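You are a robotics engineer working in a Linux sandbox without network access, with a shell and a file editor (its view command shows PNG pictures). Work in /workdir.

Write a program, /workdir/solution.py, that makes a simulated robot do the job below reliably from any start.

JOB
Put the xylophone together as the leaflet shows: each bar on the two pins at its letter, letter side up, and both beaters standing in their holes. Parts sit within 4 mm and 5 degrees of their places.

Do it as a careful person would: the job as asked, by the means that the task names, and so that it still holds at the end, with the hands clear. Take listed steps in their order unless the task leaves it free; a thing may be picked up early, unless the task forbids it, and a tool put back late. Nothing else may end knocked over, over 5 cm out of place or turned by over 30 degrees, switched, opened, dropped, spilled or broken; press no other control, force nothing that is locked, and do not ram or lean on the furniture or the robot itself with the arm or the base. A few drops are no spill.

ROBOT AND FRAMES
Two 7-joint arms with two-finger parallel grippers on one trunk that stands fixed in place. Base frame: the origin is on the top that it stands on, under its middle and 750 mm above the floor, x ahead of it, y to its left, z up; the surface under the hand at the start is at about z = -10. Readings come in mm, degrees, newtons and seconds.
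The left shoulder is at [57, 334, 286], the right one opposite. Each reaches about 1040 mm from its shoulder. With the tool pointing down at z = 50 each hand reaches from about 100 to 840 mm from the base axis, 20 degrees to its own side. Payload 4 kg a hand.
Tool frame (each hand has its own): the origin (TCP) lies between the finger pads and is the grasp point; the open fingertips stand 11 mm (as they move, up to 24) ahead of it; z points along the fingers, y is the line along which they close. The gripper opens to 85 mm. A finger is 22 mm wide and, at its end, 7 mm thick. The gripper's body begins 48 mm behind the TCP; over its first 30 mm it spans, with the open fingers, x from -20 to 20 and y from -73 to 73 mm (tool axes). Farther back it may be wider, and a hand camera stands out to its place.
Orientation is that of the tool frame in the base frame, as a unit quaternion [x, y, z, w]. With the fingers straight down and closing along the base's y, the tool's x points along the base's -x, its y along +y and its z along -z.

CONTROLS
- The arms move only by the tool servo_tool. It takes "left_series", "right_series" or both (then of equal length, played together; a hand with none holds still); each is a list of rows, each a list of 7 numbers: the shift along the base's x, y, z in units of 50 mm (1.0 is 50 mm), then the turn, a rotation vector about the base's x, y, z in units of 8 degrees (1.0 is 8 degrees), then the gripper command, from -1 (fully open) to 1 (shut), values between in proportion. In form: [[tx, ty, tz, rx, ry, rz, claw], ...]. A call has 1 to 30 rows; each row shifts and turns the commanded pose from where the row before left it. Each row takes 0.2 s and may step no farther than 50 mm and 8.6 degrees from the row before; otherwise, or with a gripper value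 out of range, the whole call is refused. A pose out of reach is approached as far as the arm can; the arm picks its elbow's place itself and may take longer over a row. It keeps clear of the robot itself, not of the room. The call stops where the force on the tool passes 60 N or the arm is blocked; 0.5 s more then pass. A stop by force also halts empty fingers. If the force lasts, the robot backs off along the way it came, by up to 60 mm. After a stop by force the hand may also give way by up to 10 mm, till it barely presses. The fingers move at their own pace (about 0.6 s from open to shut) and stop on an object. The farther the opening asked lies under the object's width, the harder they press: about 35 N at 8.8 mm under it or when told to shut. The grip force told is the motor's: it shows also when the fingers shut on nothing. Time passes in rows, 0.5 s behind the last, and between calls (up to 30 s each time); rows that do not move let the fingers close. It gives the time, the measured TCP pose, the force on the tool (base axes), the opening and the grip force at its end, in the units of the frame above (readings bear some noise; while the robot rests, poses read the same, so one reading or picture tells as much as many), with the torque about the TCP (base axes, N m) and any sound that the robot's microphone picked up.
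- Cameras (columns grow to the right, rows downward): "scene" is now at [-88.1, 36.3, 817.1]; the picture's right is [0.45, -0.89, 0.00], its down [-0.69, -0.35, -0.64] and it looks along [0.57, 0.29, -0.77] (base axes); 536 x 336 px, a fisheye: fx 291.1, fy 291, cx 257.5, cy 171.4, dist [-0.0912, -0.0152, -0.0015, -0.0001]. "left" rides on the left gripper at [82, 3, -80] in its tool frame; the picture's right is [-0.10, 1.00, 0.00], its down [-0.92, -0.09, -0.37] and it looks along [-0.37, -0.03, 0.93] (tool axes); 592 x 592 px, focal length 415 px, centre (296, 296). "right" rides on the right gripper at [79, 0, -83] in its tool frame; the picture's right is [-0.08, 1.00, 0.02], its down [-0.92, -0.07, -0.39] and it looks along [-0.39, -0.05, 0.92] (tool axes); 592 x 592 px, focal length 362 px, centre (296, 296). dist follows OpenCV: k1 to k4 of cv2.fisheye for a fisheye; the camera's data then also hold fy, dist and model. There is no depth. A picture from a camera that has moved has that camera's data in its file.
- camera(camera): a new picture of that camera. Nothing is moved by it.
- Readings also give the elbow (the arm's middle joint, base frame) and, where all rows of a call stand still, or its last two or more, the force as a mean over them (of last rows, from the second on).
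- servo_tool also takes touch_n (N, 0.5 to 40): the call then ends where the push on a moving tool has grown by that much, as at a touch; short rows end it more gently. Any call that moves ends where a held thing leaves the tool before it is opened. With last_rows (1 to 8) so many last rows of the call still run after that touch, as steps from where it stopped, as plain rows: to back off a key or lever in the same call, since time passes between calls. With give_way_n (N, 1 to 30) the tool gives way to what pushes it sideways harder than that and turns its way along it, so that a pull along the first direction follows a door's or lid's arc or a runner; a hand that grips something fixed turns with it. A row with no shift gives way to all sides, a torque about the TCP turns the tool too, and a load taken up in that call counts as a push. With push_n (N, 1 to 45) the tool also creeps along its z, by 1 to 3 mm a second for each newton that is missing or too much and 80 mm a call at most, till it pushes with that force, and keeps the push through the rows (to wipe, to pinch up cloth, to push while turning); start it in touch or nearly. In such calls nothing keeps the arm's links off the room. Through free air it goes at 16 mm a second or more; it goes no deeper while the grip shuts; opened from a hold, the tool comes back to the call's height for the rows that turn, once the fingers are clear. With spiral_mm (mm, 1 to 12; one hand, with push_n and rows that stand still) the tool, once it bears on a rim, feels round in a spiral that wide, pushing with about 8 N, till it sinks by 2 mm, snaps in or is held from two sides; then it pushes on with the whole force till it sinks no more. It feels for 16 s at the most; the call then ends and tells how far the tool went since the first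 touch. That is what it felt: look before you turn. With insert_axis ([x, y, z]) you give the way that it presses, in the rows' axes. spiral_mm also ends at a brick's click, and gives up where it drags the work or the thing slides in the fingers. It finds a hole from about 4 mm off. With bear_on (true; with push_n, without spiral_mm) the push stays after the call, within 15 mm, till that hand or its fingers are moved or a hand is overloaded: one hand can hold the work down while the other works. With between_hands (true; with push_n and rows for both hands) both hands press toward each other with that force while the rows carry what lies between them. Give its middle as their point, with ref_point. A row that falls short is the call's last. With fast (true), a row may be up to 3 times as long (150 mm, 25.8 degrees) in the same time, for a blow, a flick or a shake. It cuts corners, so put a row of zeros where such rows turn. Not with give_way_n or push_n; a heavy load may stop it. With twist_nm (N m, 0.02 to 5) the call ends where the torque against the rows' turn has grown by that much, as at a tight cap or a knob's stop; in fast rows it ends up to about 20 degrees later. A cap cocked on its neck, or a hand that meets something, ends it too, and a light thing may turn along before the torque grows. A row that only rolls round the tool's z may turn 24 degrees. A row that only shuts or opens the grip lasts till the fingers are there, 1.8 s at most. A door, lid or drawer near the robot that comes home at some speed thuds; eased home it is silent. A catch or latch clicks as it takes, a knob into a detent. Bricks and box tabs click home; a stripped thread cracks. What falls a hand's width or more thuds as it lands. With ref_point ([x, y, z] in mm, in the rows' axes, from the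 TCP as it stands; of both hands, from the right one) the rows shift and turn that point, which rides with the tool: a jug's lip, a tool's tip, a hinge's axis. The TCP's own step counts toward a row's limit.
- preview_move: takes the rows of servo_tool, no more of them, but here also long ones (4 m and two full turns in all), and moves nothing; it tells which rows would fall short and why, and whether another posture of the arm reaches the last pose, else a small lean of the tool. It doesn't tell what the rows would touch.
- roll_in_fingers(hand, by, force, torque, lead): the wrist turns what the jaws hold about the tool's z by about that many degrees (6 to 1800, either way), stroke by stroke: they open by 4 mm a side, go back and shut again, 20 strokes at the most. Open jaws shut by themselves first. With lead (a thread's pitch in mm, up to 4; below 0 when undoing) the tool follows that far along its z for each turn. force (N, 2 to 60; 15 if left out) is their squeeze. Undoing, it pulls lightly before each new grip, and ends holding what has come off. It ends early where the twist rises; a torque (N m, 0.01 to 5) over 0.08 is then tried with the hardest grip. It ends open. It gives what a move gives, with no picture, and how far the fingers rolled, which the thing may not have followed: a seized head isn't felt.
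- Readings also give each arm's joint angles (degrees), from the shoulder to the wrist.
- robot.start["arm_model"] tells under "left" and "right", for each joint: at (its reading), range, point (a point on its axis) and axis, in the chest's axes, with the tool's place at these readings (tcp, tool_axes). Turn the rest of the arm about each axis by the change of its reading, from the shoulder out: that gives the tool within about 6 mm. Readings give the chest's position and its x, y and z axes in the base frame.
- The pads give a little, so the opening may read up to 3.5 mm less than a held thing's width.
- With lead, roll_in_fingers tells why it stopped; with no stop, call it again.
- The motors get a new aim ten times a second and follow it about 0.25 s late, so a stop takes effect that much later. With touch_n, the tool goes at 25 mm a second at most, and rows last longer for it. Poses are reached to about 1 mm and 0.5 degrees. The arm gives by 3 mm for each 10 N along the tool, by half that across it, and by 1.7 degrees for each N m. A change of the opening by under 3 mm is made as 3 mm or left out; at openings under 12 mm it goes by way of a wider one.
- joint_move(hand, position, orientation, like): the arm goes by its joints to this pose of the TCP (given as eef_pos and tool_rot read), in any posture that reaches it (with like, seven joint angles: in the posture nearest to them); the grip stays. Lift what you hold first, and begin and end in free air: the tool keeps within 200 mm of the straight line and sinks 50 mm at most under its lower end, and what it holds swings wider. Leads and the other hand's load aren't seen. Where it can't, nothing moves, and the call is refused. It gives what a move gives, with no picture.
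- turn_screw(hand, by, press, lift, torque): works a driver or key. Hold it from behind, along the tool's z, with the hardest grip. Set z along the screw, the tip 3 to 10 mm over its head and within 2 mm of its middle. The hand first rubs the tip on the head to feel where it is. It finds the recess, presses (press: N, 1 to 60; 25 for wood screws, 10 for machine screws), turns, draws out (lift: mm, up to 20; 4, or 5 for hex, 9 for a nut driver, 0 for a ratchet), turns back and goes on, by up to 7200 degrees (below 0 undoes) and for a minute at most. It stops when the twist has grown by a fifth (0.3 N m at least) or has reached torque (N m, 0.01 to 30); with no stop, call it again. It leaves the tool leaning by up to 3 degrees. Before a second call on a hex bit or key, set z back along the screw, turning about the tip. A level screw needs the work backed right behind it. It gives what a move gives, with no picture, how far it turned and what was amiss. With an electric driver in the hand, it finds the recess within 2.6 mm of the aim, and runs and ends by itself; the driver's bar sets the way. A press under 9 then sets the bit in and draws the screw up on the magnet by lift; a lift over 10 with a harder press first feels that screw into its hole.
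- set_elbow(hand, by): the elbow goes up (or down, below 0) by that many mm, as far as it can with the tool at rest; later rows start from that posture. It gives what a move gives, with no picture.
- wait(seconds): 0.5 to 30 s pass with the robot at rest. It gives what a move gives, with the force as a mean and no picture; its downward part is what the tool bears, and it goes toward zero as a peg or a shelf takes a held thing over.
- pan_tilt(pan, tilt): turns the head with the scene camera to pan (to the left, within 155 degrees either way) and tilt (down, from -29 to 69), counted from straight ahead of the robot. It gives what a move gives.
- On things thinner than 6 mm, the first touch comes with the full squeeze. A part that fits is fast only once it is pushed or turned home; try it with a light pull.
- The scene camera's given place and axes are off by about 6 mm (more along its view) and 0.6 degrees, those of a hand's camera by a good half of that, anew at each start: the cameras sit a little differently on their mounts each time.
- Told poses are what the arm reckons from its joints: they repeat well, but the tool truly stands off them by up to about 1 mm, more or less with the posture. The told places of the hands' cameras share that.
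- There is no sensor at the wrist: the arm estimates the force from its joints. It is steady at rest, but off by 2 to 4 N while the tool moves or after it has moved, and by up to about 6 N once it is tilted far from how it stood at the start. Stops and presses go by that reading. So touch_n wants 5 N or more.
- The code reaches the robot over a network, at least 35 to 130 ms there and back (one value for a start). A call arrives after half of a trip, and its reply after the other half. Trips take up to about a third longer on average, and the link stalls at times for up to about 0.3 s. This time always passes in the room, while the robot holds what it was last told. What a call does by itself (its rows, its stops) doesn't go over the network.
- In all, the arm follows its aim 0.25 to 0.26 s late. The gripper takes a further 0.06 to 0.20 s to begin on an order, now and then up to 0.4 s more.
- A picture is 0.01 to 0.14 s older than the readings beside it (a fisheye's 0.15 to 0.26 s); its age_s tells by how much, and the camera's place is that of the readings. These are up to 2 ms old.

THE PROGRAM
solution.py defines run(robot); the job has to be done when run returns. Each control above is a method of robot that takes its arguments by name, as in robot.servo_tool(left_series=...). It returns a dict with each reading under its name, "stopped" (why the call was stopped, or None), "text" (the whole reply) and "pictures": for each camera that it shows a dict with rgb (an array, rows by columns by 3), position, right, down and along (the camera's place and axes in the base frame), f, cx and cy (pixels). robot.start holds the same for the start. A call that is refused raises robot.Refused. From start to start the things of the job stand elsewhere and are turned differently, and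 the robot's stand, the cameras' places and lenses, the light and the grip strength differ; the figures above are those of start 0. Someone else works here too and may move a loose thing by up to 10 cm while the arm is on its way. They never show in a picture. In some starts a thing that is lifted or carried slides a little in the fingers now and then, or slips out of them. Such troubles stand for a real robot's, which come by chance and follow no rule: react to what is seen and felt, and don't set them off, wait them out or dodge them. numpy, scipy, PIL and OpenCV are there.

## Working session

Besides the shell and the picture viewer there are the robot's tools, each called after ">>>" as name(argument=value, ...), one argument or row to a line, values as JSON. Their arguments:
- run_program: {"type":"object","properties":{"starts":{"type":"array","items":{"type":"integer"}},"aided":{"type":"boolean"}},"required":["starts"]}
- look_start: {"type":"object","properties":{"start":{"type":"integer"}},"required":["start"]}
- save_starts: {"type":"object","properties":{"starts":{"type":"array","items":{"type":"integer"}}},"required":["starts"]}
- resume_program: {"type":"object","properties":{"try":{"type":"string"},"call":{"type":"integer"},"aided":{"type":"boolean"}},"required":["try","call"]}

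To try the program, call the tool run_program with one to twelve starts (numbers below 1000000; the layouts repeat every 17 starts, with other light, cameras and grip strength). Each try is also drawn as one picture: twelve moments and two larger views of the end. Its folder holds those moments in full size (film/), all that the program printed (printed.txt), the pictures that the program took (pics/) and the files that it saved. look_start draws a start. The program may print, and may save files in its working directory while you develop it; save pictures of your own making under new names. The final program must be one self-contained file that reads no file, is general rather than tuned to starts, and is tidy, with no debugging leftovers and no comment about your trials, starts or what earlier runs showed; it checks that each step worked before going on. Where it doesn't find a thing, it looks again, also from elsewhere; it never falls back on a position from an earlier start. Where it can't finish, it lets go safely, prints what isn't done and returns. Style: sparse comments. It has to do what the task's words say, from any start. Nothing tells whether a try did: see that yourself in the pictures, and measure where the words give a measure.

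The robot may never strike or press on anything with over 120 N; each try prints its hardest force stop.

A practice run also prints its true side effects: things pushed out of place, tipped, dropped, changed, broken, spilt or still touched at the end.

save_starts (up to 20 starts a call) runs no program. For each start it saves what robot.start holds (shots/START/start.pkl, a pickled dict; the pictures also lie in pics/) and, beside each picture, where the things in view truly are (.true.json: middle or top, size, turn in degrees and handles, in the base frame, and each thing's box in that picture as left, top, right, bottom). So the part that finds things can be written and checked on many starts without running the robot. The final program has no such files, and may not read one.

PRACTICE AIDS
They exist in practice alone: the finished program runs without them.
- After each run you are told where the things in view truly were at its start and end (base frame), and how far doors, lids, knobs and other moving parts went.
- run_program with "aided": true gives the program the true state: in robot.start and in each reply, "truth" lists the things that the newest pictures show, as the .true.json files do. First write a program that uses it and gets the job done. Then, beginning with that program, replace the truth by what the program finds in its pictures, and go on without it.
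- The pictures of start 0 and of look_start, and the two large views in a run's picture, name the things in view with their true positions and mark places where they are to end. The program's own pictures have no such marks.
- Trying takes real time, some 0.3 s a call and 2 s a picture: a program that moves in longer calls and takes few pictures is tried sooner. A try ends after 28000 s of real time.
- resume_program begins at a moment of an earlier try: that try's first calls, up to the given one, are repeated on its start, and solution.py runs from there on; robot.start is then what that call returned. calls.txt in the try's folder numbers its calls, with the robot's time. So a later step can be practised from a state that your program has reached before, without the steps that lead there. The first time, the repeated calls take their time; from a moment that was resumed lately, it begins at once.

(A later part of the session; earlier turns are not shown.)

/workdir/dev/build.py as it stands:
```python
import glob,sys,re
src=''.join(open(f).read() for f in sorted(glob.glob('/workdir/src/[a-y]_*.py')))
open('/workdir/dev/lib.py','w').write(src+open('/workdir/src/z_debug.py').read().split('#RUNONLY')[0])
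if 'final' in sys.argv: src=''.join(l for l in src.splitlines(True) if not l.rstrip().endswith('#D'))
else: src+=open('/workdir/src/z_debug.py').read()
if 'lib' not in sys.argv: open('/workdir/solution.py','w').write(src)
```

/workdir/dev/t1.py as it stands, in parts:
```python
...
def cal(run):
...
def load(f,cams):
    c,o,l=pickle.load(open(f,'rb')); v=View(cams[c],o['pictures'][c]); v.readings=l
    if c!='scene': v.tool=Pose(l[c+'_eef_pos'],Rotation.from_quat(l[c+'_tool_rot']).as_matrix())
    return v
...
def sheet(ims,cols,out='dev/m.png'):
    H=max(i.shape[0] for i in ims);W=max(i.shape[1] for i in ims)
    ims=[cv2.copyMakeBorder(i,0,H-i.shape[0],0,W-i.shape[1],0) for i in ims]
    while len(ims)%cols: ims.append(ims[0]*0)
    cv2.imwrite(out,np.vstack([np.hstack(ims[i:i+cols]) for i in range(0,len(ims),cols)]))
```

```bash
cd /workdir && cat src/i_job.py
```

```text
# ---------------------------------------------------------------- the job

class Job:
    def __init__(self, robot):
        self.rig = Rig(robot)
        self.hands = {name: Hand(self.rig, name) for name in SIDE}
        self.table = self.mishap = self.setback = None
        self.measured = self.frame_in_doubt = False
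        self.tried, self.troubles = [], {}
        self.head_error, self.leeway = np.zeros(3), 0.045

    def use(self, name):
        """The named hand, once the other is out of its way."""
        for hand in self.hands.values():
            if hand.name != name:
                hand.park()
        if name:
            self.hands[name].unwind()
        return self.hands.get(name)

    def view_from(self, hand, tool):
        hand.travel(self.table, within_reach(hand.name, tool))
        return hand.look()

    def any_view(self, hand, tools, awkward=20, room=25):
        """A list with the view from the first of these poses that the hand can take easily, if there is one."""
        for tool in (within_reach(hand.name, tool) for tool in tools):
            if strain(hand.name, tool) < awkward and self.table.gaps([tool], hand.spheres()).min() > room:
                with suppress(NoWay):
                    return [self.view_from(hand, tool)]
        return []

    # ---- finding things

    def glance(self, pan):
        self.rig.call("pan_tilt", pan=float(pan), tilt=55)
        return self.rig.look("scene")

    def overview(self, *known):
        """Rough poses of the frame and the leaflet, from the head."""
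        self.use(None)
        for pan in (0, 25, -25):
            _, frame = spot_frame(self.glance(pan), *known)
            view = self.glance(heading(frame.p + [400, 0, 0]) + pan / 3)
            score, frame = spot_frame(view, *known)
            seen, leaflet = spot_leaflet(view, frame)
            log("overview", score, frame.p, heading(frame.R[:, 0]), frame.scale, seen, leaflet([0, 96, 0]))  #D
            if score > 0.5 and seen > 0.55:
                return frame.shifted(self.head_error), leaflet.shifted(self.head_error)
        raise Trouble("the frame and the leaflet were not found")

    def lookouts(self, name, farther=False):
        y, side = self.table.middle, SIDE[name]
        places = ((400, 120, 10), (300, 540, -5), (300, 250, -10), (500, 500, 25)) if farther else ((470, 380, 22), (330, 400, 5))
        return [Pose([x, y + side * out, 380], pointing(0, lean)) for x, out, lean in places]

    def views_of(self, hand, target, angles):
        """Views of a point from round it, each given as a swing, a lean and a distance."""
        toward, views = heading(target - shoulder(hand.name)), []
        hand.opening = 85.0
        for swing, lean, distance in angles:
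            views += self.any_view(hand, [
                hand.viewpoint(target, distance + farther, toward + SIDE[hand.name] * swing * share, lean + more)
                for more in (0, 8, -12, 25) for share in (1, 0.6) for farther in (0, 80)])
        return views

    def measure(self):
        """Finds the frame exactly, calibrates the hands' cameras on it and notes what lies around."""
        rough, leaflet = self.overview([(130, 480), (-330, 330)], [(-140, -40), (40, 140)], (0.88, 1.12))
        self.table = Table(rough, leaflet)
        around, far, near = [], [], []
        for name in SIDE:
            hand = self.use(name)
            hand.opening = 85.0
            around += [self.view_from(hand, tool) for tool in self.lookouts(name)]
            own = self.views_of(hand, rough(30 * UP), ((80, 25, 330), (0, -12, 330), (0, 15, 380), (-80, 25, 330)))
            if len(own) < 2:
                raise Trouble(f"the {name} hand could not look at the frame")
            self.rig.cameras[name].green = np.median([board_green(view, rough) for view in own])
            far += own
            near += self.views_of(hand, rough(30 * UP), [(0, 10, 230)])
        frame, support = calibrate(far, rough, (24, 20, 16, 12, 9, 6, 4, 3))
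        if support < 70:
            raise Trouble("the frame could not be measured")
        frame, _ = calibrate(far + near + around, frame, (10, 7, 5, 3, 2, 2))
        log("calibrated", len(far), frame.p, heading(frame.R[:, 0]), round(frame.scale * 100, 2), support)  #D
        self.table = Table(frame, leaflet.shifted(frame.p - rough.p))
        for view in around:
            view.source.wood = table_warmth(view, frame) + 0.22
        note(frame=(frame.p, frame.R, frame.scale), cams={n: c.__dict__ for n, c in self.rig.cameras.items()}, leaflet=(self.table.leaflet.p, leaflet.R, leaflet.scale))  #D
        for view in around:
            self.notice_bars(view)
            self.notice_beaters(view)
        self.measured, self.head_error = True, frame.p - rough.p

    def in_the_open(self, view, thing):
        return self.table.frame_distance(np.linspace(thing.p, view.camera.p, 100)).min() > 0

    def notice_bars(self, view):
        """Notes the bars that the view shows lying on the table, and returns them."""
        table = self.table
        bars = find_bars(view, table.frame(BAR_HEIGHT * UP)[2], table.frame.scale)
        bars = {k: bar for k, bar in bars.items() if k not in table.seated and self.in_the_open(view, bar)}
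        log("   sees", " ".join(f"{NOTES[k]}({b.dbg[0]:.1f}" + (f",moved {np.linalg.norm(b.p - table.loose[k].p):.1f})" if k in table.loose else ")") for k, b in sorted(bars.items())))  #D
        table.loose.update(bars)
        return bars

    def notice_beaters(self, view):
        table, eye = self.table, view.camera.p
        balls = [table.landing(eye, ball) for ball in find_balls(view, table.frame(17 * UP)[2]) if not table.hides(eye, [ball])]
        seen = list(filter(None, (beater_with(view, ball, table.frame.scale) for ball in balls)))
        log("   beaters", [b(TIP * 0.46) for b in seen])  #D
        unseen = [old for old in table.beaters if all(np.linalg.norm(old.p - new.p) > 25 for new in seen)]
        table.beaters = (seen + unseen)[:2 - len(table.standing)]
        table.rest = first(spot_rest(view, beater(TIP / 2), table.frame) for beater in seen) or table.rest
        return seen

    def search(self, found):
        """Looks over the table, from more and more places, until `found()`."""
        names = sorted(SIDE, key=lambda name: self.hands[name].parked)
        for farther, name in itertools.product((False, True), names):
            for tool in self.lookouts(name, farther):
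                if found():
                    return
                hand = self.use(name)
                hand.opening = 85.0
                for view in self.any_view(hand, [tool]):
                    self.notice_bars(view)
                    self.notice_beaters(view)
        if not found():
            raise NotFound("it was not found")

    # ---- taking and letting go

    def choose(self, grasps, marks, distance=70):
        """The first grasp that keeps the marks in sight and with which an arm gets to the thing and on to the goal."""
        grasps = [grasp for grasp in grasps if self.hands[grasp.name].sees(grasp.hold(marks) + distance * UP)]
        grasps.sort(key=lambda grasp: grasp.cost + 25 * max(sum(map(grasp.is_like, self.tried)), 1))
        for grasp in grasps[:8] + grasps[8:100:4]:
            hand = self.use(grasp.name)
            hand.opening = grasp.opening
            tool, put = grasp.tool_at(grasp.start), grasp.tool_at(grasp.goal)
            way = first(hand.routes(self.table, hand.aim, backed_off(tool, 70), hand.spin()))
            carry = first(hand.routes(self.table, tool.shifted(30 * UP), put.shifted(50 * UP)))
            if way and carry and hand.reaches(way, [tool], carry[:1], carry, [put]):
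                log("   grasp", grasp.name, "cost", grasp.cost, "hold", grasp.hold.p, turn_between(pointing(0), grasp.hold.R)[1], "open", grasp.opening, "goal", grasp.goal.p, put.R[:, 2])  #D
                self.tried.append(grasp)
                return grasp
        return None

    def reach_for(self, hand, grasp, lies_right):
        """Goes in until the thing is between the jaws, as `lies_right(view)` has to confirm."""
        tool = grasp.tool_at(grasp.start)
        hand.move([backed_off(tool, 45), backed_off(tool, 20)], 20.0)
        stopped = hand.push([tool], 5.0, touch_n=9)
        if stopped: log("   touched", hand.pose().p - tool.p)  #D
        if hand.pose().p[2] > tool.p[2] + 4 or not lies_right(hand.look()):
            self.table.misses.append(tool([0, 0, 18]))
            self.table.forget(grasp.start)
            hand.move([backed_off(tool, 70)], 20.0)
            raise Trouble("it is not between the jaws")
        if stopped:
            hand.rise(1.5)

    def grip(self, hand, grasp, width, load, radius):
        gap = hand.jaws(0)
        log("   gap", gap - width, hand.reading("wrist_force"), hand.reading("joint angles"))  #D
        self.table.forget(grasp.start)
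        if abs(gap + 1 - width) > 3:
            self.table.misses.append(hand.aim([0, 0, 18]))
            hand.jaws(grasp.opening)
            raise Trouble("the jaws missed it")
        grasp.hold = hand.pose().inverse() @ grasp.start
        hand.grasp, hand.load = grasp, np.c_[grasp.hold(load), np.full(len(load), radius)]
        hand.rise(30, 10.0)

    def lay_down(self, hand, goal):
        """Lays what the hand holds on the goal or, if there is no way there, straight down."""
        tool = hand.grasp.tool_at(goal)
        try:
            hand.travel(self.table, tool.shifted(30 * UP))
        except NoWay:
            tool = hand.aim.shifted((self.table.frame.p[2] - hand.aim.p[2]) * UP)
        hand.push([tool.shifted(-UP)], 4.0, touch_n=7)
        hand.let_go(hand.grasp.opening)
        hand.move([within_reach(hand.name, backed_off(hand.aim, 70))], 20.0)

    # ---- bars

    def advance_bar(self, k):
        table = self.table
        if k not in table.loose:
            self.look_for_bar(k)
        if k in table.seated:
            return
        face_up = table.loose[k].R[2, 2] > 0.7
        plans = [(mountings, self.mount_bar), (bar_relayings, self.relay_bar)] if face_up else [(turnings, self.turn_bar)]
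        for ways, act in plans + [(draggings, self.drag_bar)]:
            grasp = self.choose(ways(table, k), holes_of(k) + BAR_HEIGHT * UP)
            if grasp:
                log("  ", ways.__name__)  #D
                hand = self.hands[grasp.name]
                self.approach_bar(hand, grasp, k)
                act(hand, grasp, k)
                return
        raise NoWay("no hand can take it")

    def study_bar(self, k, place):
        """Looks from several sides for the bar near this place, however it lies; tells whether it was found."""
        table, hand = self.table, self.use(nearer_hand(place))
        for distance in (380, 260):
            place = np.array([*place[:2], table.frame.p[2]])
            views = self.views_of(hand, place, ((80, -5, distance), (0, 25, distance), (-80, -5, distance)))
            rough = len(views) > 1 and spot_stray_bar(views, k, place, table.frame.scale, table.woodwork())
            note2(table, k, place)  #D
            if not rough:
                return False
            place = rough.p
        bar = fit_stray_bar(views, rough, k)
        log("   STRAY", bar and (bar(-7 * UP), Rotation.from_matrix(bar.R).as_euler("ZYX", degrees=True)))  #D
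        if bar and apart(same_way_round(bar, table.slot(k)), table.slot(k), holes_of(k)) < 4:
            table.seated.add(k)
        elif bar:
            table.loose[k] = bar
        return bool(bar)

    def look_for_bar(self, k):
        """Looks where the last mishap was, then for a bar that lies flat, then closely all over the table."""
        table = self.table
        if self.mishap is None or not self.study_bar(k, self.mishap):
            try:
                self.search(lambda: k in table.loose)
            except NotFound:
                if not any(self.study_bar(k, place) for place in points([260, 480], table.middle + np.linspace(-450, 450, 4), 0)):
                    raise

    def approach_bar(self, hand, grasp, k):
        table, view = self.table, self.view_from(hand, backed_off(grasp.tool_at(grasp.start), 70))
        flat = table.lies_flat(grasp.start)
        bar = self.notice_bars(view).get(k) if flat else refit_stray_bar(view, grasp.start, k)
        if not bar:
            del table.loose[k]
            raise Trouble("it is not where it was seen")
        bar = table.loose[k] = same_way_round(bar @ rolled(2) if flat and not shows_letter(view, bar) else bar, grasp.start)
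        if apart(bar, grasp.start, holes_of(k)) > 6:
            raise Trouble("it does not lie as it seemed to")
        grasp.start = bar

    def take_bar(self, hand, grasp, k, fit=fit_held_bar):
        def lies_right(view):
            seen = fit(view, bar, k)
            return seen and apart(seen, bar, holes_of(k)) < 6

        bar = grasp.start
        self.reach_for(hand, grasp, lies_right)
        body = points(np.linspace(-0.5, 0.5, 11) * (BAR_LENGTH[k] - 14), [-6, 6], -7)
        self.grip(hand, grasp, width_held(grasp.hold), body, 8.0)

    def turn_bar(self, hand, grasp, k):
        """The other hand takes the bar over from its lettered side and lays it down."""
        table, taker, offer = self.table, self.hands[opposite(hand.name)], grasp.tool_at(grasp.goal)
        hold = receiving(grasp.goal, grasp.hold)
        spots = free_spots(table, grasp.start, table.slot(k), Pose(BAR_HEIGHT * UP, np.eye(3)), bar_rim(k), (0, 90, 180, 270))
        spot = first(spot for spot in spots for cost, name, _ in takings(table, spot @ hold.inverse(), BAR_WIDTH, grasp.start)
                     if name == taker.name and cost < 15)
        if not spot:
            raise Trouble("there is no room to lay it down")
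        onward = Grasp(0, taker.name, 40.0, hold, spot, spot)
        self.take_bar(hand, grasp, k, refit_stray_bar)
        hand.travel(table, offer)
        bar = refit_stray_bar(hand.look(), hand.pose() @ grasp.hold, k)
        if not bar:
            raise Trouble("it is not seen in the jaws")
        taker.opening = 46.0
        taker.travel(table, backed_off(onward.tool_at(bar), 70))
        taker.move([onward.tool_at(bar)], 5.0, touch_n=12)
        if abs(taker.jaws(0) - width_held(hold)) < 4:
            taker.grasp, taker.load = onward, np.c_[(hold @ grasp.hold.inverse())(hand.load[:, :3]), hand.load[:, 3]]
        else:
            hand, taker = taker, hand
        log("   handover", taker.reading("finger_gap"), taker.reading("wrist_force"), hand.reading("wrist_force")); self.rig.look("scene")  #D
        hand.let_go(46)
        hand.move([backed_off(hand.aim, 90)], 15.0)
        hand.park()
        self.lay_down(taker, taker.grasp.start)
        self.mishap = taker.aim.p
        self.notice_bars(taker.look())

    def relay_bar(self, hand, grasp, k):
        self.take_bar(hand, grasp, k)
        self.lay_down(hand, grasp.goal)
        self.notice_bars(hand.look())
< truncated lines 293-328 >
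...w, tool @ grasp.hold, k)
            if bar is None:
                raise Trouble("it is not seen in the jaws")
            grasp.hold = tool.inverse() @ bar
            grasp.goal = same_way_round(self.slot_in_view(view, bar, k), bar)
            goal = grasp.goal.shifted(height * UP)
            error = goal(holes_of(k)) - bar(holes_of(k))
            log("   error", (error @ goal.R).ravel())  #D
            if (np.abs(error) < tolerance * np.array([1, 1, 3])).all():
                return
            hand.move([grasp.tool_at(goal)], 10.0)
        raise Trouble("it could not be lined up with its pins")

    def mount_bar(self, hand, grasp, k):
        table = self.table
        self.take_bar(hand, grasp, k)
        pin = (PIN_TOP - SEAT) * table.frame.scale
        hand.travel(table, grasp.tool_at(grasp.goal).shifted((pin + 22) * UP))
        self.frame_in_doubt = True
        self.line_up_bar(hand, grasp, k, pin + 8)
        seat = grasp.tool_at(grasp.goal)
        # There is no room for a finger beside a seated bar, so there the bar slides the last bit down its pins.
        tips = seat(points([-11, 11], 0, FINGERTIP))[:, 2].min()
        short = grasp.goal.p[2] - tips + 1.5 if {k - 1, k + 1} & table.seated else 0.5
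        stopped = hand.push([seat.shifted(min(short, pin - 10) * UP)], 4.0, touch_n=8)
        log("   down", bool(stopped), hand.pose().p - seat.p, short, hand.reading("wrist_force"))  #D
        if stopped and hand.pose().p[2] - seat.p[2] > pin - 8:
            raise Trouble("it did not go onto its pins")
        self.frame_in_doubt = False
        hand.let_go(BAR_WIDTH * table.frame.scale + 8)
        hand.rise(70)
        if not is_seated(hand.look(), table.slot(k), k):
            raise Trouble("it does not sit on its pins")
        table.seated.add(k)

    # ---- beaters

    def advance_beater(self):
        table = self.table
        self.search(lambda: table.beaters)
        rough, socket = next_beater(table)
        beater = self.study_beater(rough)
        for ways, act, marks, distance in ((beater_grasps, self.stand_beater, [CROWN, TIP], 0),
                                           (beater_relayings, self.relay_beater, [CROWN], 70),
                                           (beater_grasps, self.stand_beater, [CROWN], 0)):
            grasp = self.choose(ways(table, beater, socket), marks, distance)
            if grasp:
                log("  ", ways.__name__, socket)  #D
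                hand = self.hands[grasp.name]
                self.take_beater(hand, grasp)
                act(hand, grasp, socket)
                return
        raise NoWay("no hand can take it")

    def study_beater(self, rough):
        """Measures the beater's height and slope from both of its sides."""
        table, hand, views, beater = self.table, self.use(nearer_hand(rough(TIP / 2))), [], None
        hand.opening, body = 0.0, rough(np.linspace(CROWN, TIP, 6))
        for side in (1, -1):
            tools = [hand.viewpoint(rough([-80, side * aside, 0]), distance, heading(rough.R[:, 0]) + yaw, lean)
                     for yaws in ((0, 180), (90, 270)) for aside in (85, 55, 130) for distance in (250, 310, 380)
                     for yaw in yaws for lean in (0, 15, -15)]
            views += self.any_view(hand, [tool for tool in tools
                                          if hand.sees(tool.inverse()(body)) and not table.hides(tool(hand.eye.camera.p), body)])
        for view in views:
            for seen in self.notice_beaters(view):
                if len(views) == 2 and np.linalg.norm(seen.p - rough.p) < 25:
                    beater = beater or fit_lying_beater(views, seen, view.camera.p)
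        table.beaters = [other for other in table.beaters if np.linalg.norm(other.p - rough.p) >= 25]
        if not beater:
            raise Trouble("it is not where it was seen")
        log("   studied", beater(TIP * 0.46), np.degrees(np.arccos(beater.R[2, 0])))  #D
        table.beaters.append(beater)
        return beater

    def take_beater(self, hand, grasp):
        def lies_right(view):
            seen = first(fit_beater([view], beater, [3, 3, 0.2, 0.01, 0.1, 2], (14, 10, 6, 4, 3), needed)
                         for needed in ((8, 35, 0), (0, 35, 6)))
            return seen and apart(seen, beater, [0 * TIP, TIP / 2]) < 5

        beater = grasp.start
        if not lies_right(self.view_from(hand, backed_off(grasp.tool_at(beater), 70))):
            raise Trouble("it is not where it was seen")
        self.reach_for(hand, grasp, lies_right)
        self.grip(hand, grasp, 2 * SHAFT_RADIUS * beater.scale, np.linspace(0 * TIP, TIP + [7, 0, 0], 14), 8.0)

    def relay_beater(self, hand, grasp, _):
        self.lay_down(hand, grasp.goal)

    def measure_held_beater(self, hand, grasp, hover):
        """Measures the hold with the tip seen against the green board, near the pose `hover`."""
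        table, sight = self.table, hover.R @ (grasp.hold(TIP) - hand.eye.camera.p)
        behind = (hover @ grasp.hold)(TIP)
        behind += sight * (table.frame(BOARD_TOP * UP)[2] - behind[2]) / sight[2]
        backdrops = table.frame([[55, 100, BOARD_TOP], [185, -82, BOARD_TOP], [135, SLOT_Y, BOARD_TOP]])
        for view in self.any_view(hand, [hover.shifted(backdrop - behind) for backdrop in backdrops] + [hover], 60, 8):
            beater = fit_held_beater(view, hand.pose() @ grasp.hold, hand.pose()([0, 0, 18]))
            if not beater:
                raise Trouble("it is not seen in the jaws")
            grasp.hold = hand.pose().inverse() @ beater

    def insert_beater(self, hand, grasp, socket):
        """Whether the beater went to the bottom of its socket."""
        table, lift = self.table, (SOCKET_DEPTH + 42) * UP
        self.measure_held_beater(hand, grasp, grasp.tool_at(grasp.goal).shifted(lift))
        view = self.view_from(hand, grasp.tool_at(grasp.goal).shifted(lift))
        held = hand.pose() @ grasp.hold
        seen = fit_beater([view], held, [3, 0.5, 3, 0.01, 0.01, 0.01], (8, 5, 3), (16, 0, 0))
        if not seen or np.linalg.norm(seen.p - held.p) > 2:
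            return False
        frame = fit_socket(view, table.frame, socket) or table.frame
        seat = grasp.tool_at(grasp.goal).shifted(frame.p - table.frame.p)
        hand.move([seat.shifted((SOCKET_DEPTH + 10) * UP)], 10.0)
        hand.push([seat.shifted(-6 * UP)], 3.0, touch_n=7)
        log("   down", hand.pose().p - seat.p, hand.reading("wrist_force"))  #D
        if hand.pose().p[2] - seat.p[2] > 6:
            hand.push([hand.aim] * 2, 1.0, push_n=8, spiral_mm=5, insert_axis=[0, 0, -1])
            log("   spiral", hand.pose().p - seat.p, hand.reading("wrist_force"))  #D
        home = -3.5 < hand.pose().p[2] - seat.p[2] < 6
        if not home:
            hand.push([seat.shifted(lift)], 10.0)
            if frame is table.frame:
                raise Trouble("its hole is neither seen nor felt")
        return home

    def stand_beater(self, hand, grasp, socket):
        self.frame_in_doubt = True
        if not any(self.insert_beater(hand, grasp, socket) for _ in range(3)):
            raise Trouble("it did not go into its hole")
        self.frame_in_doubt = False
        hand.let_go(24)
        hand.push([backed_off(hand.aim, 50)], 15.0)
        self.inspect_socket(hand, socket)
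        if socket not in self.table.standing:
            raise Trouble("it does not stand in its hole")

    def inspect_socket(self, hand, socket):
        """Notes whether a beater stands in the socket, and how far its ball is from upright."""
        table, place = self.table, self.table.socket(socket)
        table.standing.add(socket)
        backdrop, toward = table.frame(SOCKETS[socket] * [1, 1.5, 0]), heading(place.p - shoulder(hand.name))
        tools = [hand.viewpoint(place.p, distance, toward + swing, lean)
                 for distance in (200, 280) for swing in (0, 45, -45, 90, -90) for lean in (0, 15, 30, 45)]
        tools.sort(key=lambda tool: rod_distance(place.p, backdrop, tool(hand.eye.camera.p)) + strain(hand.name, tool))
        for view in (view for skip in range(3) for view in self.any_view(hand, tools[skip::3])):
            beater = fit_standing_ball(view, place)
            log("   ball", beater and beater.p - place.p)  #D
            if beater:
                table.offsets[socket] = (beater.p - place.p) * [1, 1, 0]
                if np.linalg.norm(table.offsets[socket]) < 3.8:
                    table.upright.add(socket)
                return
        table.standing.remove(socket)

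    def straighten_beater(self):
        """Eases a leaning beater's ball back over its socket, in the notch between the fingers' edges."""
        table = self.table
        socket = min(table.standing - table.upright)
        hand = self.use(nearer_hand(table.ball(socket)))
        self.inspect_socket(hand, socket)
        if socket in table.standing - table.upright:
            tool, push = easing(table, hand.name, socket)
            hand.opening = NOTCH * table.frame.scale
            hand.travel(table, backed_off(tool, 50))
            hand.move([tool], 5.0, touch_n=8)
            hand.move([tool.shifted(push)] * 3 + [tool.shifted(push - 6 * unit(push))], 1.0)
            hand.move([tool, backed_off(tool, 50)], 10.0)

    # ---- the whole

    def frame_fits(self, guesses):
        """(unlikeness, pose) of the frame wherever a hand finds it near one of the guesses."""
        table = self.table
        views = self.views_of(self.use(nearer_hand(guesses[0].p)), guesses[0](30 * UP), [(0, 15, 380)])
        fits = [(view, *refit_frame(view, guess, table.seated, 8)) for view in views for guess in guesses]
        for view, frame, support in fits: log("   confirm", frame.p - table.frame.p, turn_between(table.frame.R, frame.R)[2], support, float(table.unlikeness(view, frame)))  #D
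        return [(table.unlikeness(view, frame), frame) for view, frame, support in fits if support >= 120 - 7 * len(table.seated)]

    def relocate_frame(self):
        """Follows the frame if it has moved. Its pins repeat, so fits that lie a slot apart are compared."""
        table, was = self.table, self.table.frame
        fits = self.frame_fits([was])
        if not fits or fits[0][0] > 0.025:
            area, yaws = was.p[:2, None] + [-140, 140], heading(was.R[:, 0]) + np.array([[-45, 5], [-5, 45]])
            rough, table.leaflet = self.overview(area, yaws, (was.scale - 0.02, was.scale + 0.02), table.seated)
            rough.scale = was.scale
            fits = self.frame_fits([slid(rough, [along, 0, 0, 0]) for along in (0, -22, 22, -44, 44)] + [was])
        if not fits:
            raise Trouble("the frame was not found again")
        _, frame = min(fits, key=lambda fit: fit[0] + 0.02 * (apart(fit[1], was, LETTERS) > 2))
        if apart(frame, was, LETTERS) > 2:
            table.frame = Pose([*frame.p[:2], was.p[2]], frame.R, frame.scale)

    def inspect_bars(self):
        """Looks at the whole row of bars and takes those that are missing off the list."""
        table = self.table
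        hand = self.use(min(SIDE, key=lambda name: self.hands[name].parked))
        hand.opening, seen = 85.0, set()
        for target in (table.slot(k).p for k in (3, 8, *range(12)) if k in table.seated - seen):
            toward = heading(target - shoulder(hand.name))
            tools = [hand.viewpoint(target, distance, share * toward, lean)
                     for distance in (330, 400) for share in (0, 0.5, 1) for lean in (10, 25, 40, -5)]
            for view in self.any_view(hand, tools):
                seen |= {k for k in table.seated if shows_face(view, table.slot(k), k)}
        log("   inspected", table.seated - seen)  #D
        table.seated &= seen

    def recover(self):
        """Draws the hands back and lays down what they still hold."""
        for hand in sorted(self.hands.values(), key=lambda hand: bool(hand.grasp)):
            if not hand.parked:
                self.rig.look("scene"); hand.look()  #D
                if hand.grasp and hand.reading("finger_gap") > 4:
                    self.tried.append(hand.grasp)
                    self.hands[opposite(hand.name)].park()
                    hand.push([within_reach(hand.name, hand.aim.shifted(np.clip(300 - hand.aim.p[2], 0, 50) * UP))], 20.0)
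                    self.lay_down(hand, hand.grasp.start)
                else:
                    hand.let_go(hand.opening)
                    hand.push([within_reach(hand.name, backed_off(hand.aim, np.clip(320 - hand.aim.p[2], 0, 50)))], 20.0)
                self.mishap = hand.aim([0, 0, 70])
        if isinstance(self.setback, NoWay):
            self.use(None)
        if self.frame_in_doubt:
            self.frame_in_doubt = False
            self.relocate_frame()

    def insist(self, what, step, done, attempts=12):
        """Repeats the step until its work is done, and notes what last went wrong."""
        self.troubles.setdefault(what, "it is not in its place")
        for _ in range(attempts):
            if done():
                return
            try:
                if self.setback:
                    self.recover()
                self.setback = None
                step()
            except (Trouble, ArithmeticError, ValueError) as trouble:
                log("TROUBLE", trouble if isinstance(trouble, Trouble) else traceback.format_exc())  #D
                self.troubles[what] = self.setback = trouble
                if isinstance(trouble, NotFound):
                    return

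    def assemble(self):
        table = self.table
        for k in range(12):
            log("BAR", NOTES[k])  #D
            self.insist(f"bar {NOTES[k]}", lambda: self.advance_bar(k), lambda: k in table.seated)
        for count in (1, 2):
            log("BEATER", count)  #D
            self.insist("beater", self.advance_beater, lambda: len(table.standing) >= count)
            self.insist("beater", self.straighten_beater, lambda: table.standing == table.upright)

    def inspect(self):
        table = self.table
        log("BEATER UP")  #D
        self.insist("bars", self.inspect_bars, lambda: False, 1)
        table.standing, table.upright = {0, 1}, set()
        self.insist("beater", self.straighten_beater, lambda: table.standing == table.upright)

    def undone(self):
        if not self.measured:
            return ["frame"]
        return [f"bar {NOTES[k]}" for k in range(12) if k not in self.table.seated] + ["beater"] * (2 - len(self.table.upright))

    def clear_hands(self):
        self.insist("hands", lambda: self.use(None), lambda: all(hand.parked for hand in self.hands.values()), 3)


def run(robot):
    job = Job(robot)
    job.insist("frame", job.measure, lambda: job.measured, 3)
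    for _ in range(2):
        if job.measured and job.undone():
            job.assemble()
            job.inspect()
    job.clear_hands()
    for what in job.undone():
        print(f"Not done: {what} ({job.troubles[what]}).")
```

```bash
cd /workdir && grep -v "beater fit\|elbow" runs/037_start81/log.txt | sed -n '140,175p' | cut -c1-200; sed -n '290,330p' src/i_job.py; ls runs/037_start81/pics | sed -n 70,110p | tr '\n' ' '
```

```text
   mountings
  [v038 right t=280]
   sees G(0.2,moved 0.1)
  [v039 right t=283]
   bar fit [0. 0. 0. 0. 0. 0.] [0 0]
   bar fit [0. 0. 0. 0. 0. 0.] [0 0]
TROUBLE it is not between the jaws
  [v040 scene t=285]
  [v041 right t=285]
  [v042 right t=292]
  [v043 right t=298]
  [v044 right t=302]
   stray [-74.06  90.33  11.86  -9.23  -0.03  90.18] 0.96
  [v045 right t=311]
  [v046 right t=318]
   stray [  4.76   2.07  16.81  -8.44  -2.5  104.53] 0.94
   bar fit [-1.09  5.48  2.14 -6.51 -0.91  2.58] [102  31]
   bar fit [-1.29  5.33 -8.55  1.22  2.43 -0.6 ] [267 128]
   bar fit [ -1.05  -1.47  -2.12 -12.42  -0.07  -2.8 ] [197   0]
   STRAY (array([  84.79, -408.97,   -1.69]), array([-9.01, -0.06,  1.24]))
TROUBLE no hand can take it
  [v047 scene t=318]
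  [v048 right t=318]
TROUBLE no hand can take it
TROUBLE no hand can take it
TROUBLE no hand can take it
TROUBLE no hand can take it
TROUBLE no hand can take it
TROUBLE no hand can take it
TROUBLE no hand can take it
TROUBLE no hand can take it
TROUBLE no hand can take it
TROUBLE no hand can take it
BAR A
   grasp left cost 4.79 hold [ 0.   -0.   11.55] 0.00 open 38.69 goal [ 265.33 -157.32   49.89] [-0. -0. -1.]
   mountings
        self.take_bar(hand, grasp, k)
        self.lay_down(hand, grasp.goal)
        self.notice_bars(hand.look())

    def drag_bar(self, hand, grasp, _):
        tool = grasp.tool_at(grasp.start)
        hand.opening = 0.0
        hand.move([backed_off(tool, 40), tool.shifted(10 * UP)], 15.0)
        if hand.push([tool.shifted(-6 * UP)], 2.0, touch_n=6):
            hand.push([hand.aim.shifted((grasp.goal.p - grasp.start.p) * [1, 1, 0])], 3.0, push_n=8)
        log("   dragged", hand.pose().p - tool.p, hand.reading("wrist_force"))  #D
        hand.push([hand.aim.shifted(20 * UP)], 10.0)
        hand.opening = grasp.opening
        hand.move([within_reach(hand.name, backed_off(hand.aim, 60))], 15.0)
        self.table.forget(grasp.start)
        self.mishap = grasp.goal.p
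        if self.table.lies_flat(grasp.start):
            self.notice_bars(hand.look())

    def slot_in_view(self, view, bar, k):
        """The slot as this view shows it; near views tell little about the way along the frame, so that counts less."""
        table = self.table
        frame, support = refit_frame(view, table.frame, table.seated | {k}, 2)
        slot = frame @ table.frame.inverse() @ table.slot(k)
        along, across, _ = (slot.p - table.slot(k).p) @ frame.R
        log("   frame", along, across, turn_between(table.frame.R, frame.R)[2], support)  #D
        trust = min(support / 60, 1)
        seen = support >= 15 or any(fit_seated_bar(view, table.slot(j), j) for j in table.seated if abs(j - k) <= 2)
        log("   unlike", float(100 * table.unlikeness(view, table.frame, (bar, k))))  #D
        if not seen or trust * abs(across) > 3.5 or table.unlikeness(view, table.frame, (bar, k)) > self.leeway:
            self.leeway *= 1.5
            raise Trouble("the frame is not where it was")
        return Pose(table.slot(k).p + trust * frame.R @ [np.clip(along, -1.6, 1.6) / 2, across, 0], slot.R, slot.scale)

    def line_up_bar(self, hand, grasp, k, height):
        """Holds the bar over its pins; the bar and the frame are measured in the same picture."""
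        for tolerance in (0.7, 0.9, 1.1, 1.3, 1.5):
            view, tool = hand.look(), hand.pose()
            bar = fit_held_bar(view, tool @ grasp.hold, k)
            if bar is None:
                raise Trouble("it is not seen in the jaws")
176_right.png 180_right.json 180_right.png 188_right.json 188_right.png 191_right.json 191_right.png 201_right.json 201_right.png 204_right.json 204_right.png 208_right.json 208_right.png 218_right.json 218_right.png 221_right.json 221_right.png 223_scene.json 223_scene.png 224_right.json 224_right.png 230_right.json 230_right.png 235_right.json 235_right.png 240_right.json 240_right.png 245_right.json 245_right.png 251_right.json 251_right.png 252_scene.json 252_scene.png 253_right.json 253_right.png 263_left.json 263_left.png 266_left.json 266_left.png 272_left.json 272_left.png 
```

```bash
cd /workdir && cat src/g_hand.py; cat dev/t1.py; cat src/z_debug.py | head -90
```

```text
# ---------------------------------------------------------------- arms

class Rig:
    """The robot with its latest readings."""

    def __init__(self, robot):
        self.robot, self.readings = robot, robot.start
        self.cameras = {name: Camera(name) for name in ("scene", *SIDE)}

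    def call(self, control, **arguments):
        try:
            self.readings = getattr(self.robot, control)(**arguments)
        except self.robot.Refused as refusal:
            raise Trouble(f"{control} was refused: {refusal}") from refusal
        if (self.readings["stopped"] and "as was asked" not in self.readings["stopped"]) or "sound" in self.readings["text"]: log("   !!", self.readings["time"], self.readings["stopped"], [l for l in self.readings["text"].splitlines() if "sound" in l])  #D
        return self.readings["stopped"]

    def look(self, name):
        data = self.robot.camera(camera=name)["pictures"][name]
        keep(self, name, data)  #D
        return View(self.cameras[name], data)


class Hand:
    def __init__(self, rig, name):
        self.rig, self.name = rig, name
        self.aim, self.opening = self.pose(), 85.0
        self.grasp, self.load = None, np.zeros((0, 4))
        self.parked = False
        self.eye = View(rig.cameras[name], rig.robot.start["pictures"][name])
        self.eye.camera = self.aim.inverse() @ self.eye.told

    def reading(self, what):
        return np.array(self.rig.readings[f"{self.name}_{what}"])

    def pose(self):
        return Pose(self.reading("eef_pos"), Rotation.from_quat(self.reading("tool_rot")).as_matrix())

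    def look(self):
        return self.rig.look(self.name)

    def sees(self, P):
        """Whether these points of the tool frame lie well inside the hand's picture."""
        return self.eye.shows(self.eye.project(P), 28).all()

    def viewpoint(self, target, distance, yaw, lean):
        """Tool pose from which the hand's camera sees the target a little above the picture's middle."""
        R = pointing(yaw, lean)
        return within_reach(self.name, Pose(target - R @ self.eye.camera([0, -0.12 * distance, distance]), R))

    def rows(self, path, step, swing=8.0):
        rows, claw = [], 1 - self.opening / 42.5
        for a, b in zip([self.aim] + path, path):
            shift, rotation = b.p - a.p, turn_between(a.R, b.R)
            count = int(max(np.linalg.norm(shift) / step, np.linalg.norm(rotation) / swing)) + 1
            rows += [np.r_[shift / 50 / count, rotation / 8 / count, claw].tolist()] * count
        return rows

    def reaches(self, *legs):
        stride = sum(map(len, legs)) // (30 - len(legs)) + 1
        coarse = [pose for leg in legs for pose in leg[::-stride][::-1]]
        try:
            reply = self.rig.robot.preview_move(**{f"{self.name}_series": self.rows(coarse, np.inf, np.inf)})
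        except self.rig.robot.Refused:
            return False
        if "fall short" in reply["text"]: log("   preview", len(coarse), reply["text"][22:130])  #D
        return "fall short" not in reply["text"]

    def push(self, path, step, **options):
        """Follows the path and returns why it was stopped, if it was."""
        rows, stopped, self.parked = self.rows(path, step), None, False
        while rows and not stopped:
            stopped = self.rig.call("servo_tool", **{f"{self.name}_series": rows[:30]}, **options)
            rows = rows[30:]
        # The joints stick a little, so the aim is a better guess of the commanded pose than one reading.
        goal, now = path[-1], self.pose()
        shift, rotation = now.p - goal.p, turn_between(goal.R, now.R)
        trust = 1.0 if stopped or np.linalg.norm(shift) > 1.8 or np.linalg.norm(rotation) > 0.9 else 0.3
        self.aim = Pose(goal.p + trust * shift, turn(trust * rotation) @ goal.R)
        return stopped

    def move(self, path, step=45.0, **options):
        stopped = self.push(path, step, **options)
        if stopped:
            raise Trouble(stopped)
        if np.linalg.norm(self.aim.p - path[-1].p) > 5 or np.linalg.norm(turn_between(self.aim.R, path[-1].R)) > 3:
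            log("   short", self.aim.p, path[-1].p, self.reading("joint angles"))  #D
            raise NoWay(f"the {self.name} hand fell short of its goal")

    def rise(self, by, step=25.0):
        self.move([within_reach(self.name, self.aim.shifted(by * UP))], step)

    def jaws(self, opening):
        self.opening = float(np.clip(opening, 0, 85))
        self.push([self.aim] * 2, 1.0)
        return float(self.reading("finger_gap"))

    def let_go(self, opening):
        self.jaws(opening)
        self.grasp, self.load = None, self.load[:0]

    def spin(self):
        joints = self.reading("joint angles")
        return joints[6] + joints[4] * np.cos(np.radians(joints[5]))

    def blend(self, start, goal, spin=0.0, corners=()):
        """Poses along straight legs through the corners, turning the way that the last joint allows."""
        here, there = (heading(wrist_of(self.name, pose)) for pose in (start, goal))
        before = np.r_[(*tilt_and_yaw(turn(-here * UP) @ start.R), here)]
        after = np.r_[(*tilt_and_yaw(turn(-there * UP) @ goal.R), there)]
        before[3] = wrap(before[3] + SIDE[self.name] * spin) - SIDE[self.name] * spin
        stops = np.array([start.p, *corners, goal.p])
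        way = np.r_[0, np.cumsum(np.linalg.norm(np.diff(stops, axis=0), axis=1) + 1e-6)]
        count = int(max(way[-1] / 40, np.linalg.norm([*(after - before)[:2], (after - before)[3:].sum()]) / 7)) + 1
        path = []
        for t in np.arange(count) / count:
            angles = before + t * (after - before)
            path.append(Pose([np.interp(t * way[-1], way, axis) for axis in stops.T],
                             turn(angles[4] * UP) @ turn(angles[:3]) @ pointing(angles[3])))
        return [within_reach(self.name, pose) for pose in path + [goal]]

    def spheres(self):
        return np.vstack([hand_spheres(max(self.opening, self.reading("finger_gap"))), self.load])

    def routes(self, table, start, goal, spin=0.0):
        """Ways to the goal that keep the hand and its load clear of things, the lowest first."""
        spheres, low, x = self.spheres(), min(max(start.p[2], goal.p[2]), 280), table.frame.p[0] + 30
        needed = np.minimum(table.gaps([start, goal], spheres).min(0) - 3, 12)
        for z in sorted((low, low + 50, low + 130, 380)):
            above, over = (pose.shifted(max(z - pose.p[2], 0) * UP) for pose in (start, goal))
            for corners in ([], [[x, start.p[1], z]], [[x, goal.p[1], z]], [[x, start.p[1], z], [x, goal.p[1], z]]):
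                path = self.blend(above, over, spin, corners) + [goal]
                if (table.gaps(path, spheres) >= needed).all():
                    yield path

    def travel(self, table, goal):
        self.raise_elbow()
        for path in itertools.islice(self.routes(table, self.aim, goal, self.spin()), 6):
            if self.reaches(path):
                for leg in np.array_split(path, len(path) // 12 + 1):
                    self.move(list(leg), 25.0 if len(self.load) else 45.0)
                    self.raise_elbow(150)
                return
        raise NoWay(f"the {self.name} hand has no clear way")

    def elbow_swing(self):
        sideways = unit(np.cross(UP, wrist_of(self.name, self.aim)))
        return abs((self.reading("elbow") - shoulder(self.name)) @ sideways)

    def raise_elbow(self, limit=80):
        if self.elbow_swing() > limit:
            before = self.reading("joint angles")  #D
            self.rig.call("set_elbow", hand=self.name, by=200)
            log("   elbow", before, self.reading("joint angles"))  #D

    def withdraw(self, goal):
        highs = [within_reach(self.name, self.aim.shifted([ahead, 0, max(0, 350 - self.aim.p[2])])) for ahead in (0, 80, 160)]
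        high = first(high for high in highs if self.reaches([high])) or highs[0]
        if self.push([high], 45.0) or self.aim.p[2] < 300 or self.push(self.blend(self.aim, goal, self.spin()), 45.0):
            raise Trouble(f"the {self.name} hand could not withdraw")

    def unwind(self, limit=75):
        """Brings a wound-up arm back upright, with the tool in line with the forearm so that it swings little."""
        self.raise_elbow()
        if self.elbow_swing() > 2 * limit or np.abs(self.reading("joint angles")[[2, 4]]).max() > limit:
            log("   unwind", self.name, self.reading("joint angles"))  #D
            goal = Pose(shoulder(self.name) + [520, 0, 190], pointing(0, 58))
            self.withdraw(goal)
            self.rig.call("joint_move", hand=self.name, position=goal.p.tolist(), like=upright_joints(self.name, goal).tolist(),
                          orientation=Rotation.from_matrix(goal.R).as_quat().tolist())
            self.aim = self.pose()

    def park(self):
        if not self.parked:
            azimuth = 55 * SIDE[self.name]
            self.unwind()
            self.withdraw(Pose(shoulder(self.name) + turn(azimuth * UP) @ [290, 0, 130], pointing(azimuth)))
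            self.parked = True


import sys,pickle,glob,time,os; sys.path.insert(0,'dev')
import lib
from lib import *
from layouts import things
def cal(run):
    cams={n:Camera(n) for n in ('scene','left','right')}
    if os.path.exists(run+'/cal2.pk'):
        p,R,sc,M=pickle.load(open(run+'/cal2.pk','rb'))
        for n in M: cams[n].mount=M[n]
        return Pose(p,R,sc),cams,None
    d=pickle.load(open(run+'/cal.pk','rb'))
    for n,c in d['cams'].items(): cams[n].__dict__.update(c)
    return Pose(*d['frame']),cams,Pose(*d['leaflet'])
def load(f,cams):
    c,o,l=pickle.load(open(f,'rb')); v=View(cams[c],o['pictures'][c]); v.readings=l
    if c!='scene': v.tool=Pose(l[c+'_eef_pos'],Rotation.from_quat(l[c+'_tool_rot']).as_matrix())
    return v
def overlay(v,matches,poses,box,k):
    x0,y0,x1,y1=[int(a) for a in box]; x0=max(x0,0); y0=max(y0,0)
    im=cv2.resize(v.rgb[y0:y1,x0:x1,::-1].astype(np.uint8),None,fx=k,fy=k,interpolation=cv2.INTER_CUBIC)
    for m,p in zip(matches,poses):
        for g in m.groups:
            for a,b in zip(g[:,3:5],v.project(p(g[:,:3]))):
                cv2.circle(im,tuple(np.round((a-[x0,y0]+.5)*k-.5).astype(int)),1,(255,0,0),-1); cv2.circle(im,tuple(np.round((b-[x0,y0]+.5)*k-.5).astype(int)),1,(0,255,0),-1)
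    return im
def sheet(ims,cols,out='dev/m.png'):
    H=max(i.shape[0] for i in ims);W=max(i.shape[1] for i in ims)
    ims=[cv2.copyMakeBorder(i,0,H-i.shape[0],0,W-i.shape[1],0) for i in ims]
    while len(ims)%cols: ims.append(ims[0]*0)
    cv2.imwrite(out,np.vstack([np.hstack(ims[i:i+cols]) for i in range(0,len(ims),cols)]))

np.set_printoptions(precision=2,suppress=True,linewidth=200)
def log(*a): print(*a)
SKIP_BARS=False
#RUNONLY
import pickle, time, traceback
_LOG=open('log.txt','w'); _N=[0]
def log(*a): _LOG.write(' '.join(f'{x:.2f}' if isinstance(x,float) else str(x) for x in a)+'\n'); _LOG.flush()
def keep(rig,name,data):
    pickle.dump((name,{'pictures':{name:data}},{k:v for k,v in rig.readings.items() if k!='pictures'}),open(f'v{_N[0]:03d}.pkl','wb'))
    log(f'  [v{_N[0]:03d} {name} t={rig.readings["time"]:.0f}]'); _N[0]+=1
def note2(table,k,place): pickle.dump((k,place,table.woodwork()),open(f'stray{_N[0]:03d}.pk','wb'))
def note(**k): pickle.dump(k,open('cal.pk','wb'))
_run=run
def run(robot):
    try: _run(robot)
    except Exception as e: log(traceback.format_exc()); print(repr(e))
    import resource; log('cpu',time.process_time(),'rss',resource.getrusage(resource.RUSAGE_SELF).ru_maxrss//1024)
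    o=robot.camera(camera='scene')
    if 'truth' in o: pickle.dump(o['truth'],open('end.pk','wb'))
DROPS=0
if DROPS:
    _rng=np.random.default_rng(DROPS); _dropped=set(); _take=Job.take_bar
    def take_bar(self,hand,grasp,k,*a):
        _take(self,hand,grasp,k,*a)
        if k in _dropped or k%2!=DROPS%2: return
        _dropped.add(k); g=grasp.tool_at(grasp.goal); d=unit((g.p-hand.aim.p)*[1,1,0])*_rng.uniform(0,90)
        up=hand.aim.shifted(_rng.uniform(45,70)*UP); roll=_rng.uniform(25,50)*_rng.choice([-1,1])
        hand.push([within_reach(hand.name,p) for p in (up,spun(up.shifted(d),[roll,0,0]))],25.)
        hand.jaws(50); hand.push([within_reach(hand.name,up.shifted(d))],25.); hand.jaws(0)
        raise Trouble('TEST DROP')
    Job.take_bar=take_bar

BDROPS=0
if BDROPS:
    _rng2=np.random.default_rng(BDROPS); _bd=set(); _takeb=Job.take_beater
    def take_beater(self,hand,grasp):
        _takeb(self,hand,grasp); k=len(self.table.standing)
        if k in _bd: return
        _bd.add(k); path=first(hand.routes(self.table,hand.aim,grasp.tool_at(grasp.goal).shifted(72*UP),hand.spin()))
        n=min(int(_rng2.integers(2,7)+int(abs(hand.aim.p[1]))%3),len(path)); hand.push(path[:n],25.); log('   dropping at',hand.aim.p,hand.aim.R[:,2])
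        hand.jaws(40); hand.jaws(0)
        raise Trouble('TEST DROP')
    Job.take_beater=take_beater

FSHIFT=0
if FSHIFT:
    _adv=Job.advance_bar; _fs=set(); _rng3=np.random.default_rng(); _ks=(_rng3.integers(0,6),_rng3.integers(6,12))
    def _jolt(self,key):
        if key not in _fs:
            _fs.add(key); a=_rng3.uniform(0,6.3); r=_rng3.uniform(25,90); y=_rng3.uniform(-10,10)
            self.table.frame=slid(self.table.frame,[r*np.cos(a),r*np.sin(a)*.4,0,y]); log('!! belief shifted',r,a,y)
    def advance_bar(self,k):
        if k in _ks: _jolt(self,k)
        _adv(self,k)
    Job.advance_bar=advance_bar
    _advb=Job.advance_beater
    def advance_beater(self):
        if len(self.table.standing)==_ks[0]%2: _jolt(self,'b')
        _advb(self)
    Job.advance_beater=advance_beater
_call=Rig.call
def call(self,*a,**k):
    if self.readings['time']>1600: raise RuntimeError('dev time limit')
    return _call(self,*a,**k)
Rig.call=call
```

```bash
cd /workdir && python3 dev/build.py lib && cat > dev/q1.py <<'E'
from t1 import *
run='runs/037_start81'
F,cams,L=cal(run)
ims=[]
for n in (38,39,40,45,46,47):
    v=load(f'{run}/v{n:03d}.pkl',cams); ims.append(cv2.resize(v.rgb[...,::-1].astype(np.uint8),None,fx=1,fy=1))
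sheet(ims,3)
E
PYTHONPATH=dev python3 dev/q1.py
```

```text
Traceback (most recent call last):
  File "/workdir/dev/q1.py", line 1, in <module>
    from t1 import *
  File "/workdir/dev/t1.py", line 2, in <module>
    import lib
  File "/workdir/dev/lib.py", line 6, in <module>
    import cv2
ModuleNotFoundError: No module named 'cv2'
```

View /workdir/dev/m.png

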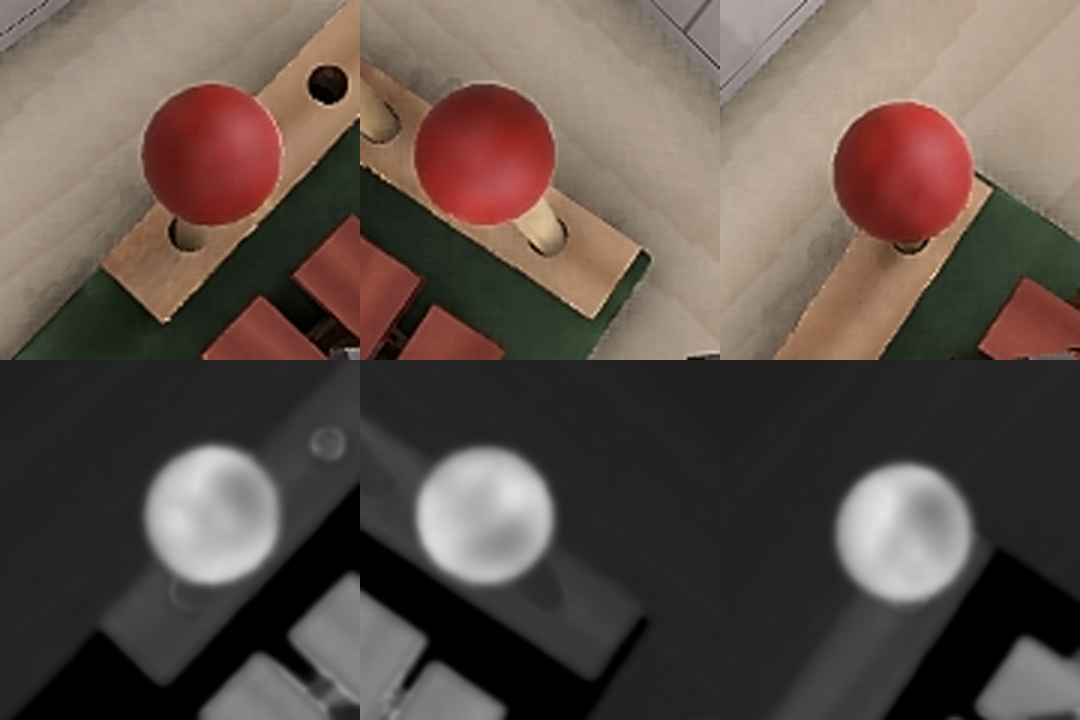

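```bash
cd /workdir && python3 dev/q1.py
```

```text
(no output)
```

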